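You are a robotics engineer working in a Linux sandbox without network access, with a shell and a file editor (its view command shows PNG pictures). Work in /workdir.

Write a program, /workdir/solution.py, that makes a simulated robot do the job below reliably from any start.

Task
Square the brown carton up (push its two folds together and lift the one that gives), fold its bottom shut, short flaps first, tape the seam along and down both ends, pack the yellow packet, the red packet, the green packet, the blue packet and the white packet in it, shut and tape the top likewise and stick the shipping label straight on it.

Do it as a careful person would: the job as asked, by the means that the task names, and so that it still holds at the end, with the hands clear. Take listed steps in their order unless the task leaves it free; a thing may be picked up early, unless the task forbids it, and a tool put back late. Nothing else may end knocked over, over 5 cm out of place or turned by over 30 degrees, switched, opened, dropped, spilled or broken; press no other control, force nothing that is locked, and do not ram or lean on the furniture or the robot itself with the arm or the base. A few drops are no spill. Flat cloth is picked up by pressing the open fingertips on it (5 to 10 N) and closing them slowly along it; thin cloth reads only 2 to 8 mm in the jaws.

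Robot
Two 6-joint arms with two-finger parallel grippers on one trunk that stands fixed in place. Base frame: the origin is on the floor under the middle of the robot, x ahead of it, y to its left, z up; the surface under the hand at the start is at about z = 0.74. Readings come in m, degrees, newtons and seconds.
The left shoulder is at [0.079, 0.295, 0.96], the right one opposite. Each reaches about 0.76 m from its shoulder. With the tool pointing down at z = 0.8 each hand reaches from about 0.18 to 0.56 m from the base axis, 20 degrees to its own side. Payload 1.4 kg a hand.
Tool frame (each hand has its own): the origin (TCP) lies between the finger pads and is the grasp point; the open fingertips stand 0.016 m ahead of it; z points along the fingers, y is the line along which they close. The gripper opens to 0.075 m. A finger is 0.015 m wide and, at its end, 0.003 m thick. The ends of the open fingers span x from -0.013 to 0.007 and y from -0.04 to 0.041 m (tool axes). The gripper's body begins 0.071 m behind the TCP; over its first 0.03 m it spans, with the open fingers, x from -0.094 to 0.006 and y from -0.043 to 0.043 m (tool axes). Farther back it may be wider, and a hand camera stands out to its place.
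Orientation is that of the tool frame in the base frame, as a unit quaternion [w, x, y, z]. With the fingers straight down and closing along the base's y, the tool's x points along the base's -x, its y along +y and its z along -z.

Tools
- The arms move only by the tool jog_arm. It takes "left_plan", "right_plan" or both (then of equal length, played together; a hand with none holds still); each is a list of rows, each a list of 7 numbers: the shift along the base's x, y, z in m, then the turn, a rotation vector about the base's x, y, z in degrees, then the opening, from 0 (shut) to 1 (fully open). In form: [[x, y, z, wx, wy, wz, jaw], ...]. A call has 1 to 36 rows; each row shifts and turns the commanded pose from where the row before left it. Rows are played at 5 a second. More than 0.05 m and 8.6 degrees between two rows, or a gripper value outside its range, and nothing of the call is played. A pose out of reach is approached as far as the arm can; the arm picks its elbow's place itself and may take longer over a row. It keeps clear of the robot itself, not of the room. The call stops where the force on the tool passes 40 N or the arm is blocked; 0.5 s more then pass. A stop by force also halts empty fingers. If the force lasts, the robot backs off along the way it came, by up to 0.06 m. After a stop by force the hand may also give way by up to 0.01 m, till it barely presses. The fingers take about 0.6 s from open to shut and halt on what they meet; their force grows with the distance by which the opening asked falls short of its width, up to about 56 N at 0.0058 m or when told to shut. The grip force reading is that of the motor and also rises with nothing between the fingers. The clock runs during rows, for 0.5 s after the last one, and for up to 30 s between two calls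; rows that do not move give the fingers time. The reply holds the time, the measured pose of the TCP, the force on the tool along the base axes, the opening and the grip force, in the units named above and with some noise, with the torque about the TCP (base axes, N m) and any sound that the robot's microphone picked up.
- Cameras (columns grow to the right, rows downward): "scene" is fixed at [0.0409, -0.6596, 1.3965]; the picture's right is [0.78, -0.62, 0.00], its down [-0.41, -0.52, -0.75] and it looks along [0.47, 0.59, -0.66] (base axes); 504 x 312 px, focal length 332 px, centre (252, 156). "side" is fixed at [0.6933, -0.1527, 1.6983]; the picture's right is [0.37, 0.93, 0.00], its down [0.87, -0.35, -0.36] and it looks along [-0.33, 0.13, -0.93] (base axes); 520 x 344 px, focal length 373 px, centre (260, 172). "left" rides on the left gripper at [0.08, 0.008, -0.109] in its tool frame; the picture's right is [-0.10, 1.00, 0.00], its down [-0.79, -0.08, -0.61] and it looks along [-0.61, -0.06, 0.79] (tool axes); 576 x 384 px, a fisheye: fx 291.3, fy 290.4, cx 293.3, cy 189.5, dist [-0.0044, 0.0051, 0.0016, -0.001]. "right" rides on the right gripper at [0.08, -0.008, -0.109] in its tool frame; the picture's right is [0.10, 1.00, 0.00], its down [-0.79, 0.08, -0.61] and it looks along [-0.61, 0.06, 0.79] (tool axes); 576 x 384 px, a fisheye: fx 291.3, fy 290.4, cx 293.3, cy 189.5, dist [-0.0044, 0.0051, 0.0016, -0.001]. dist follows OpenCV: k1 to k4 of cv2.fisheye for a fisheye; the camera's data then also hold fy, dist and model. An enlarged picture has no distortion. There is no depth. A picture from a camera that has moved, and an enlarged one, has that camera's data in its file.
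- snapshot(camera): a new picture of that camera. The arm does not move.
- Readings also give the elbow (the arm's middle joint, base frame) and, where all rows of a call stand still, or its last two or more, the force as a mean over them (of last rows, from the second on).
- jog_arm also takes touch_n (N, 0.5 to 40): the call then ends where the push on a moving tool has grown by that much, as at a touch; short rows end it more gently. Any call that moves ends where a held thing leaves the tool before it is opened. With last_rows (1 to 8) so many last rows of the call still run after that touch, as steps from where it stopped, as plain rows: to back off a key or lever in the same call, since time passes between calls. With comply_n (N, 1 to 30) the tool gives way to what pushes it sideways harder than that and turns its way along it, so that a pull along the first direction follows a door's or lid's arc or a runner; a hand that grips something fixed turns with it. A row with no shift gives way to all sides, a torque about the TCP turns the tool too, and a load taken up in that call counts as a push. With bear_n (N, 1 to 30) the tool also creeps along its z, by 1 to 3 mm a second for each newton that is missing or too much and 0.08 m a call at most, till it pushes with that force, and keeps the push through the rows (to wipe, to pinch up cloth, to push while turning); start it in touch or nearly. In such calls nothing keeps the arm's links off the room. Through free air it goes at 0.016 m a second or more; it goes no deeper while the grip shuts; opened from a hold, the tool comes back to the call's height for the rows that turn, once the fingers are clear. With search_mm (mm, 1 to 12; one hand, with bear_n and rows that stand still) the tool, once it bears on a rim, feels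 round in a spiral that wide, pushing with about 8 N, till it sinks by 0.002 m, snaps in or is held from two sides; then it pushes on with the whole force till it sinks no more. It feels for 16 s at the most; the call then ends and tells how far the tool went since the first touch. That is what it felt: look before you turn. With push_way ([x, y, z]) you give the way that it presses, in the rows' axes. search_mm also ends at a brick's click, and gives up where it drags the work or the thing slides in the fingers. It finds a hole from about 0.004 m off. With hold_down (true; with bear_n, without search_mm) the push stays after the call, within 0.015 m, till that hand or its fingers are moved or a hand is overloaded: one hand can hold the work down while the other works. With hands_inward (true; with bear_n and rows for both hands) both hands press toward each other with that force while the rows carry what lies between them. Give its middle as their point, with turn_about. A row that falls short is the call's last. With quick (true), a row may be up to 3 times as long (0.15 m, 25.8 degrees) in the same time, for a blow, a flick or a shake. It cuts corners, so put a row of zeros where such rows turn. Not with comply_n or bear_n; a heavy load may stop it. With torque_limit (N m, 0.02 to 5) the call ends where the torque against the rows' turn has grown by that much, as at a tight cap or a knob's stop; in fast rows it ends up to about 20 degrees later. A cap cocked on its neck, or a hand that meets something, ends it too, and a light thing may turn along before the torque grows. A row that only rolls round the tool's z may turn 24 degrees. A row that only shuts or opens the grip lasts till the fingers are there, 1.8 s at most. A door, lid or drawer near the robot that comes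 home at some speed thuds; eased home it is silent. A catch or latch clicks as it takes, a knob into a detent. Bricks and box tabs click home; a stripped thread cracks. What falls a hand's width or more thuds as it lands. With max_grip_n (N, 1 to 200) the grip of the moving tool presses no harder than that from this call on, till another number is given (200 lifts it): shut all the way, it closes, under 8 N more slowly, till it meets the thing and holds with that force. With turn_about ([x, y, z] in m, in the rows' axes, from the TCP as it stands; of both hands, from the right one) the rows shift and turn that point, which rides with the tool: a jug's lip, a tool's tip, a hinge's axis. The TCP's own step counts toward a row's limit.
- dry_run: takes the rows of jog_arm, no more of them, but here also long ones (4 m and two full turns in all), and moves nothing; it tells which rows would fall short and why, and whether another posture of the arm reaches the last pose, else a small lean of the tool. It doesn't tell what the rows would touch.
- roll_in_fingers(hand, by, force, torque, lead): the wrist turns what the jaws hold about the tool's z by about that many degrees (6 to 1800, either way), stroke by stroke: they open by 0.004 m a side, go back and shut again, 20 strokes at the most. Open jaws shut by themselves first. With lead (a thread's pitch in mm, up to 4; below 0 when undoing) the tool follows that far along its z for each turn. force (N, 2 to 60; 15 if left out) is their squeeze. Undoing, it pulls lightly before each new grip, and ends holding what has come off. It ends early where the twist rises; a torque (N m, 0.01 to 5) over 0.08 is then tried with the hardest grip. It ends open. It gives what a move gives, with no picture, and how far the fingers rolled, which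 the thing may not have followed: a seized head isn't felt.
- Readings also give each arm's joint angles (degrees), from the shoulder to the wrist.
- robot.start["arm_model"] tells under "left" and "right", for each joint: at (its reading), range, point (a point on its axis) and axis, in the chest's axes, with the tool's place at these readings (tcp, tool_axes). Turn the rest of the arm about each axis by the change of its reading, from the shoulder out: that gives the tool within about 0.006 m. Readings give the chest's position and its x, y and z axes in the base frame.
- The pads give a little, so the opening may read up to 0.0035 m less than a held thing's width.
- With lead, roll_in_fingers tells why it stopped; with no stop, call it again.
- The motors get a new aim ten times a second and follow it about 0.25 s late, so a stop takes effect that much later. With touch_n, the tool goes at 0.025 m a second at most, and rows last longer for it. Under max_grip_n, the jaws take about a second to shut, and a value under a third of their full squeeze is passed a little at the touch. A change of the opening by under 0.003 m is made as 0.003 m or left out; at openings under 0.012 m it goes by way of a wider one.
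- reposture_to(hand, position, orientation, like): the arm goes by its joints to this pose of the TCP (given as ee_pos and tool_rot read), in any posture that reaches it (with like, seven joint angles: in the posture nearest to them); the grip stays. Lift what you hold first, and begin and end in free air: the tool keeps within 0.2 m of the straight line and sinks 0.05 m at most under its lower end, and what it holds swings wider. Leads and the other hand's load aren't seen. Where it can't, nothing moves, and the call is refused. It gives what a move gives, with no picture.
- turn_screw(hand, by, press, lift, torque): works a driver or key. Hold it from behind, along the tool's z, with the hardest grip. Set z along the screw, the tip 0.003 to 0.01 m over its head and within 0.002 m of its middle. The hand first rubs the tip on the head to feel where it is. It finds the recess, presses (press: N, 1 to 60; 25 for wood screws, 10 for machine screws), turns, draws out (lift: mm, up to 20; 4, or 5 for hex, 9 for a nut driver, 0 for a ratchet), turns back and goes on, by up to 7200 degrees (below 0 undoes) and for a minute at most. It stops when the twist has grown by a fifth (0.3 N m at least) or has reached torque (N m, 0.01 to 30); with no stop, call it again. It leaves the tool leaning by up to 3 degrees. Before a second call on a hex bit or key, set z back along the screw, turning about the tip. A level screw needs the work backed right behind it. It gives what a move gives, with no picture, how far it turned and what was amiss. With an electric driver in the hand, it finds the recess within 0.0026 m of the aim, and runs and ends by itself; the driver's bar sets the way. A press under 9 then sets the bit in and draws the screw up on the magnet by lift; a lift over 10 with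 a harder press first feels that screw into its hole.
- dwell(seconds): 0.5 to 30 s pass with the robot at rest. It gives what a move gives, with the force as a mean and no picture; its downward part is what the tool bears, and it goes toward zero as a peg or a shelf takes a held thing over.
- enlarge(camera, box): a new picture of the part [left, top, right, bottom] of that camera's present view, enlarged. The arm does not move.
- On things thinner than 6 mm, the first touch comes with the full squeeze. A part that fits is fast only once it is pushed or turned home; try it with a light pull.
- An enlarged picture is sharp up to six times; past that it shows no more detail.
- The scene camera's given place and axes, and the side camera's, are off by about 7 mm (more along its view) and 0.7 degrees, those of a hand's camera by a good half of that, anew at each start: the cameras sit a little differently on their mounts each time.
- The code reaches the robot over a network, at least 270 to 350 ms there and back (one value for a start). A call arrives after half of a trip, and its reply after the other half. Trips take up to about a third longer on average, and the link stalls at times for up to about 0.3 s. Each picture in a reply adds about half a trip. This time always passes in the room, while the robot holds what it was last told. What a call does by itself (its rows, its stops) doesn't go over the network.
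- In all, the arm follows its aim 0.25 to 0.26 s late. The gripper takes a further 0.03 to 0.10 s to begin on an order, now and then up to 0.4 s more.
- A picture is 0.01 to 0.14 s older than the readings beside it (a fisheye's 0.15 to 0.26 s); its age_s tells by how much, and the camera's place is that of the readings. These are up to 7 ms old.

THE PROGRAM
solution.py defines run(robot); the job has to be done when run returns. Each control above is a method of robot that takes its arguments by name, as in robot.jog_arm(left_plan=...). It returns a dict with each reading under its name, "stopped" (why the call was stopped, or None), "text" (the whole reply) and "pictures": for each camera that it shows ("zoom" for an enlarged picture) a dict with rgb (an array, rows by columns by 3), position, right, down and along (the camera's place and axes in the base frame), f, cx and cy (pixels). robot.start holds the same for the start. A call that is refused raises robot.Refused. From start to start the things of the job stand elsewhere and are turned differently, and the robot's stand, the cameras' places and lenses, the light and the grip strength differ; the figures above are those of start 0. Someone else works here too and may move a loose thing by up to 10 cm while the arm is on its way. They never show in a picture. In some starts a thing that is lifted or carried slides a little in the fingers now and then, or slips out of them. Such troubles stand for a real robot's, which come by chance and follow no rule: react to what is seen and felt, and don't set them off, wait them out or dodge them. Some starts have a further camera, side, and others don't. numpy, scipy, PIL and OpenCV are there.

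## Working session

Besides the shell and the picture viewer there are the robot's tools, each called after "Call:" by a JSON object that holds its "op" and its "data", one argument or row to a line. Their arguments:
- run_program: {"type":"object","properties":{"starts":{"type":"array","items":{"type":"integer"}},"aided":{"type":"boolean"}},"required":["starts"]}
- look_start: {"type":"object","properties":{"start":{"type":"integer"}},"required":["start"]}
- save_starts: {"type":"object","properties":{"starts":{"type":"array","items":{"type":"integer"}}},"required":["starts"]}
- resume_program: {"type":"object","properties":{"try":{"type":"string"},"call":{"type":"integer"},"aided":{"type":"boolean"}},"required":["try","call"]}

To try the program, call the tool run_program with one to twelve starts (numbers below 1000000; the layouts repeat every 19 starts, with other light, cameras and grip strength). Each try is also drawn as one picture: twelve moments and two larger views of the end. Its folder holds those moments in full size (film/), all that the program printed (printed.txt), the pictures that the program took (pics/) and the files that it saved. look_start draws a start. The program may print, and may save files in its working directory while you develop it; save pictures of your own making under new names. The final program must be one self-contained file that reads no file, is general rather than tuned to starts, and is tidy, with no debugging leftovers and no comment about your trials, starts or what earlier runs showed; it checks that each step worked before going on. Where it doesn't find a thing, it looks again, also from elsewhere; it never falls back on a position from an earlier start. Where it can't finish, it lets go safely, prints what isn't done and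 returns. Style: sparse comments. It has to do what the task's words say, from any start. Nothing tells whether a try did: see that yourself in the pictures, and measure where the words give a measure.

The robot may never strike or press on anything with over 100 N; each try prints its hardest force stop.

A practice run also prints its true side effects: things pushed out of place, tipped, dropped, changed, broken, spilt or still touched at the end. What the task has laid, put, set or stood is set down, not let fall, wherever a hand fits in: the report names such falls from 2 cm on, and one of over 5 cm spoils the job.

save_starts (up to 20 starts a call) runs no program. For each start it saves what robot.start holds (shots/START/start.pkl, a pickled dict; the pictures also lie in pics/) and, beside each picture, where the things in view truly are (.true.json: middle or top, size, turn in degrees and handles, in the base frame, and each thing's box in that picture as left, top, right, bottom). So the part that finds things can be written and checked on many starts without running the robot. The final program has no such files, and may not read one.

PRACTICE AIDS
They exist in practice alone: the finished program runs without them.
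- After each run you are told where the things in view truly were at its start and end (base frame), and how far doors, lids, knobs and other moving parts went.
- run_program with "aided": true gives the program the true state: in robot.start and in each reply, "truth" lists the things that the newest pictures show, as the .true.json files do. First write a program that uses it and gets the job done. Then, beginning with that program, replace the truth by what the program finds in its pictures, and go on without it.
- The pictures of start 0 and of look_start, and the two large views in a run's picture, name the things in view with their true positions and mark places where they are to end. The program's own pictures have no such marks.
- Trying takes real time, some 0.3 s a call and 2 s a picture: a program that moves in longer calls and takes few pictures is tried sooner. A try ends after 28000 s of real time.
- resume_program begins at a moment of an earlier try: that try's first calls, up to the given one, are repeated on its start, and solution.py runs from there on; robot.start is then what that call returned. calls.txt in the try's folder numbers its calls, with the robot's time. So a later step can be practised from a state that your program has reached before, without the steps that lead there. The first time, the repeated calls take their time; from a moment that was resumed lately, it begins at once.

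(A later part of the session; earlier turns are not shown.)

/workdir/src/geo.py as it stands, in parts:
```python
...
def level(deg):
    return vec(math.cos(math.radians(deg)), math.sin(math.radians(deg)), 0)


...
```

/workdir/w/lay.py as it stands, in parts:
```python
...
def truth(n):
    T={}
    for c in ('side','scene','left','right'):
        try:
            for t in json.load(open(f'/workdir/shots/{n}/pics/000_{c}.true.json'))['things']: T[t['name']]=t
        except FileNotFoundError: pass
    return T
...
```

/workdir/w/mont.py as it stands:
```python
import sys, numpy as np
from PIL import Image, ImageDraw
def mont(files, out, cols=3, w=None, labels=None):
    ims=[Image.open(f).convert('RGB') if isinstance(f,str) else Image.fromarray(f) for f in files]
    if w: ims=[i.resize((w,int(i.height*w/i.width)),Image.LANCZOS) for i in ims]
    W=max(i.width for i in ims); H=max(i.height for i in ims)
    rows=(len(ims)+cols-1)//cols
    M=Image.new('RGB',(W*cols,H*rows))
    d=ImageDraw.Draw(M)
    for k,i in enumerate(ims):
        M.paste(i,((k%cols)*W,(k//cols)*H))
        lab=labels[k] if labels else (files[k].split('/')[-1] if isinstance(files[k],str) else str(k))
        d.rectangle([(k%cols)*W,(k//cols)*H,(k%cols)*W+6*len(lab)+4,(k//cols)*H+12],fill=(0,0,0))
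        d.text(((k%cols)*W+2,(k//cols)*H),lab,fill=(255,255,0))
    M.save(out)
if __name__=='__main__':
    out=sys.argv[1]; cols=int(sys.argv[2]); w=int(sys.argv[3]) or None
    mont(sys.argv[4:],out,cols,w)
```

```bash
cd /workdir/w
cat ../runs/035_start0/solution.py ../runs/042_start0/solution.py ../runs/033_start0/solution.py; cat > t10.py <<'E'
from col import *
from lay import truth
def poly(c,yaw,a,b): u=level(yaw); v=np.cross(Z,u); return np.array([(vec(*c[:2],0)+u*a*i/2+v*b*j/2)[:2] for i,j in((1,1),(1,-1),(-1,-1),(-1,1))],np.float32)
def dist(A,B): return min(min(-cv2.pointPolygonTest(A,tuple(map(float,p)),True) for p in B),min(-cv2.pointPolygonTest(B,tuple(map(float,p)),True) for p in A))
for x,yaw in((.34,-45),(.36,-45),(.38,-45),(.36,-52)):
  o=[]
  for n in range(19):
    P=[poly(t['centre'],t['yaw'],.095,.05) for k,t in truth(n).items() if k.endswith(' packet') and 'goal' not in k]
    for y in np.arange(-.12,-.35,-.005):
        if min(dist(poly((x,y),yaw,.248,.177),p) for p in P)>.015: break
    o.append(int(round(y*1000)))
  print(x,yaw,o)
E
python3 t10.py
```

```text
import sys; sys.path.insert(0,'/workdir/w')
from dev0 import *
def run(robot):
    sys.stdout=open('log.txt','w',buffering=1)
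    b=Bot(robot,600,'033_start0')
    c=vec(.3885,-.211,.927); u=level(-82); v=np.cross(Z,u)
    b.jaw={'left':0,'right':0}
    SG={'left':-1,'right':1}
    def P(h,a,w,z,out,fw=0):
        s=SG[h]
        return soft(b,h,tip(c+u*s*a+v*w+Z*z,tool(-Z-s*u*math.tan(math.radians(out))+v*math.tan(math.radians(fw)),-v)))
    def both(f,args,**kw):
        b.play({h:[fix(b,h,f(h,*a)) for a in args] for h in SG},**kw)
    b.go('left',shifted(b.cmd['left'],vec(-.03,.15,.02)),show=False)
    jgo(b,{h:P(h,.17,-.025,.07,25) for h in SG})
    def S(h,th,r=.06):
        t=math.radians(th); return P(h,.126-r*math.sin(t),-.025,r*math.cos(t),30-15*max(0,th)/120)
    both(S,[(-15,.065)]); rep(b)
    both(S,[(t,) for t in(0,15,30,45)],step=.01); rep(b)
    both(S,[(t,) for t in(60,75,90)],step=.01); rep(b)
    both(S,[(t,) for t in(105,120)],step=.01); rep(b); b.zoomat('side',c,.2,'a0')
    both(P,[(.075,-.025,.03,20)],step=.02); rep(b)
    both(S,[(t,) for t in(105,120,130)],step=.015); rep(b)
    both(P,[(.075,-.025,.03,20),(.09,-.025,.11,35,15)],step=.02); rep(b); b.zoomat('side',c,.2,'a1')
import sys; sys.path.insert(0,'/workdir/w')
from dev0 import *
def run(robot):
    sys.stdout=open('log.txt','w',buffering=1)
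    b=Bot(robot,600,'035_start0')
    c=vec(.394,-.213,.927); u=level(-83); v=np.cross(Z,u)
    tn=lambda a: math.tan(math.radians(a))
    def P(h,a,w,z,t,fw,x): return fix(b,h,soft(b,h,tip(c+u*a+v*w+Z*z,rot(u,fw)@tool(-Z+u*tn(t),x))))
    H=lambda a,w,z,t=35,fw=20: P('right',a,w,z,-t,fw,-u)
    hinge=c-v*.0865
    def G(phi,back=0,up=0):
        R=tool(-Z+u*tn(62),-u); T=pose(hinge-u*.097+Z*.062-R[:,2]*back-v*up,R)
        return fix(b,'left',about(hinge,u,-phi)@T)
    b.go('left',shifted(b.cmd['left'],-u*.1),show=False)
    jgo(b,{'left':G(0,.07)},jaw={'left':.55},show=False)
    b.go2([G(0,.07),G(0,.05)],[H(.03,0,.12,25,25),H(-.06,.03,.11,30,25)])
    b.go2([G(0,.02),G(0)],[H(-.06,.035,.04),H(-.06,.035,-.014)],step=.015)
    b.go('left',G(0),jaw=0,hold=5,max_grip_n=15); rep(b); b.zoomat('side',c,.2,'a0')
    b.go('left',[G(p) for p in(15,30,45)],turn=5); rep(b); b.zoomat('side',c,.2,'a1')
    b.go2([G(55),G(65),G(73)],[H(-.055,.045,.01),H(-.04,.045,.05),H(.06,0,.10,25,25)]); rep(b)
    b.go('right',[H(.075,-.035,.06,15,15),H(.075,-.035,.026,15,15)]); rep(b)
    b.go('left',[G(73,0,.002),G(70,0,.006),G(66,0,.008)],jaw=.5,hold=2); rep(b); b.go('left',G(66,.07,.008)); rep(b)
    b.go('right',H(.075,-.04,-.006,15,15),step=.01); rep(b); b.zoomat('side',c,.2,'a2')
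    S=lambda a,w,z,fw=0: P('left',a,w,z,30,fw,-u)
    def arc(th):
        t=math.radians(th); r=np.interp(th,[0,60,90],[.07,.058,.05]); return (-.08,.089-.0375-r*math.sin(t),r*math.cos(t),np.interp(th,[0,60,90],[15,10,0]))
    b.go('left',[S(-.15,-.02,.10,0),S(-.085,.075,.11,15)],jaw=1,show=False)
    b.go('left',[S(*arc(-20))],show=False)
    b.go('left',[S(*arc(t)) for t in(0,15,30,45)],step=.012); rep(b)
    b.go('left',[S(*arc(t)) for t in(60,75,97)],step=.012); rep(b)
    b.go('right',[H(.1,-.03,.06,15,15),H(.18,0,.09,0,25)]); rep(b); b.zoomat('side',c,.2,'a3')
import sys; sys.path.insert(0,'/workdir/w')
from dev0 import *
def run(robot):
    sys.stdout=open('log.txt','w',buffering=1)
    b=Bot(robot,600,'018_start0')
    c=vec(.397,-.203,.74); u=level(-83); v=np.cross(Z,u); psi=60
    def G(th,bend,back=0,slide=.245,dz=0,entry=False):
        piv=c+v*(.1355-slide*min(1,th/90)); hinge=piv-v*.186+Z*.175
        if th==0: hinge=c-v*.0505+Z*.175
        M=about(piv,u,-th); p=hinge-v*.068-u*.045
        z=v*math.cos(math.radians(psi))+u*math.sin(math.radians(psi))
        T=M@about(p if entry else hinge,u,-bend)@pose(p,tool(z,np.cross(Z,z)))
        return shifted(T,-T[:3,2]*back+Z*dz)
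    b.go2(shifted(b.cmd['left'],vec(0,.04,.17)),shifted(b.cmd['right'],vec(-.03,-.04,.05)),show=False)
    jgo(b,{'left':G(0,15,.13,dz=.08,entry=True),'right':pose(vec(.3,-.5,.98),DOWN)},jaw={'left':.55})
    b.go('left',[fix(b,'left',G(0,12,.1,entry=True))])
    b.go('left',fix(b,'left',G(0,12,entry=True)),step=.015); short(b); b.zoomat('side',c+Z*.13,.25,'a0')
    b.go('left',b.cmd['left'],0,hold=6,max_grip_n=25); short(b)
    for ths in((0,5,10,15,20,25,30),(35,40,45,50,55,60),(65,70,75,80,85,90)):
        b.go('left',[fix(b,'left',G(t,15*(1-t/90))) for t in ths],step=.015); short(b); b.zoomat('scene',c+Z*.13,.25,'a%d'%ths[-1])
    b.go('left',b.cmd['left'],.45,hold=4); short(b)
    b.go('left',fix(b,'left',G(90,0,.03,dz=.05)),step=.01); short(b)
0.34 -45 [-120, -120, -120, -200, -120, -210, -185, -180, -120, -120, -120, -120, -120, -120, -120, -225, -135, -120, -175]
0.36 -45 [-120, -120, -120, -185, -120, -205, -175, -200, -120, -120, -120, -120, -120, -120, -120, -245, -155, -120, -195]
0.38 -45 [-120, -120, -120, -185, -120, -195, -155, -220, -120, -120, -120, -120, -120, -120, -120, -265, -175, -120, -215]
0.36 -52 [-120, -120, -120, -185, -120, -200, -165, -195, -120, -120, -120, -120, -120, -120, -120, -230, -140, -120, -215]
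```

```bash
cd /workdir; ls; ls w src
```

```text
last
pics
runs
shots
solution.py
src
start0
w
src:
__pycache__
geo.py

w:
__pycache__
a.png
b.png
ba.py
c.png
col.py
dev0.py
dog.py
em.py
fake0.py
gv.py
gv2.py
lay.py
mont.py
plot.py
t1.py
t10.py
t2.py
t3.py
t4.py
t5.py
t6.py
t7.py
t8.py
t9.py
```

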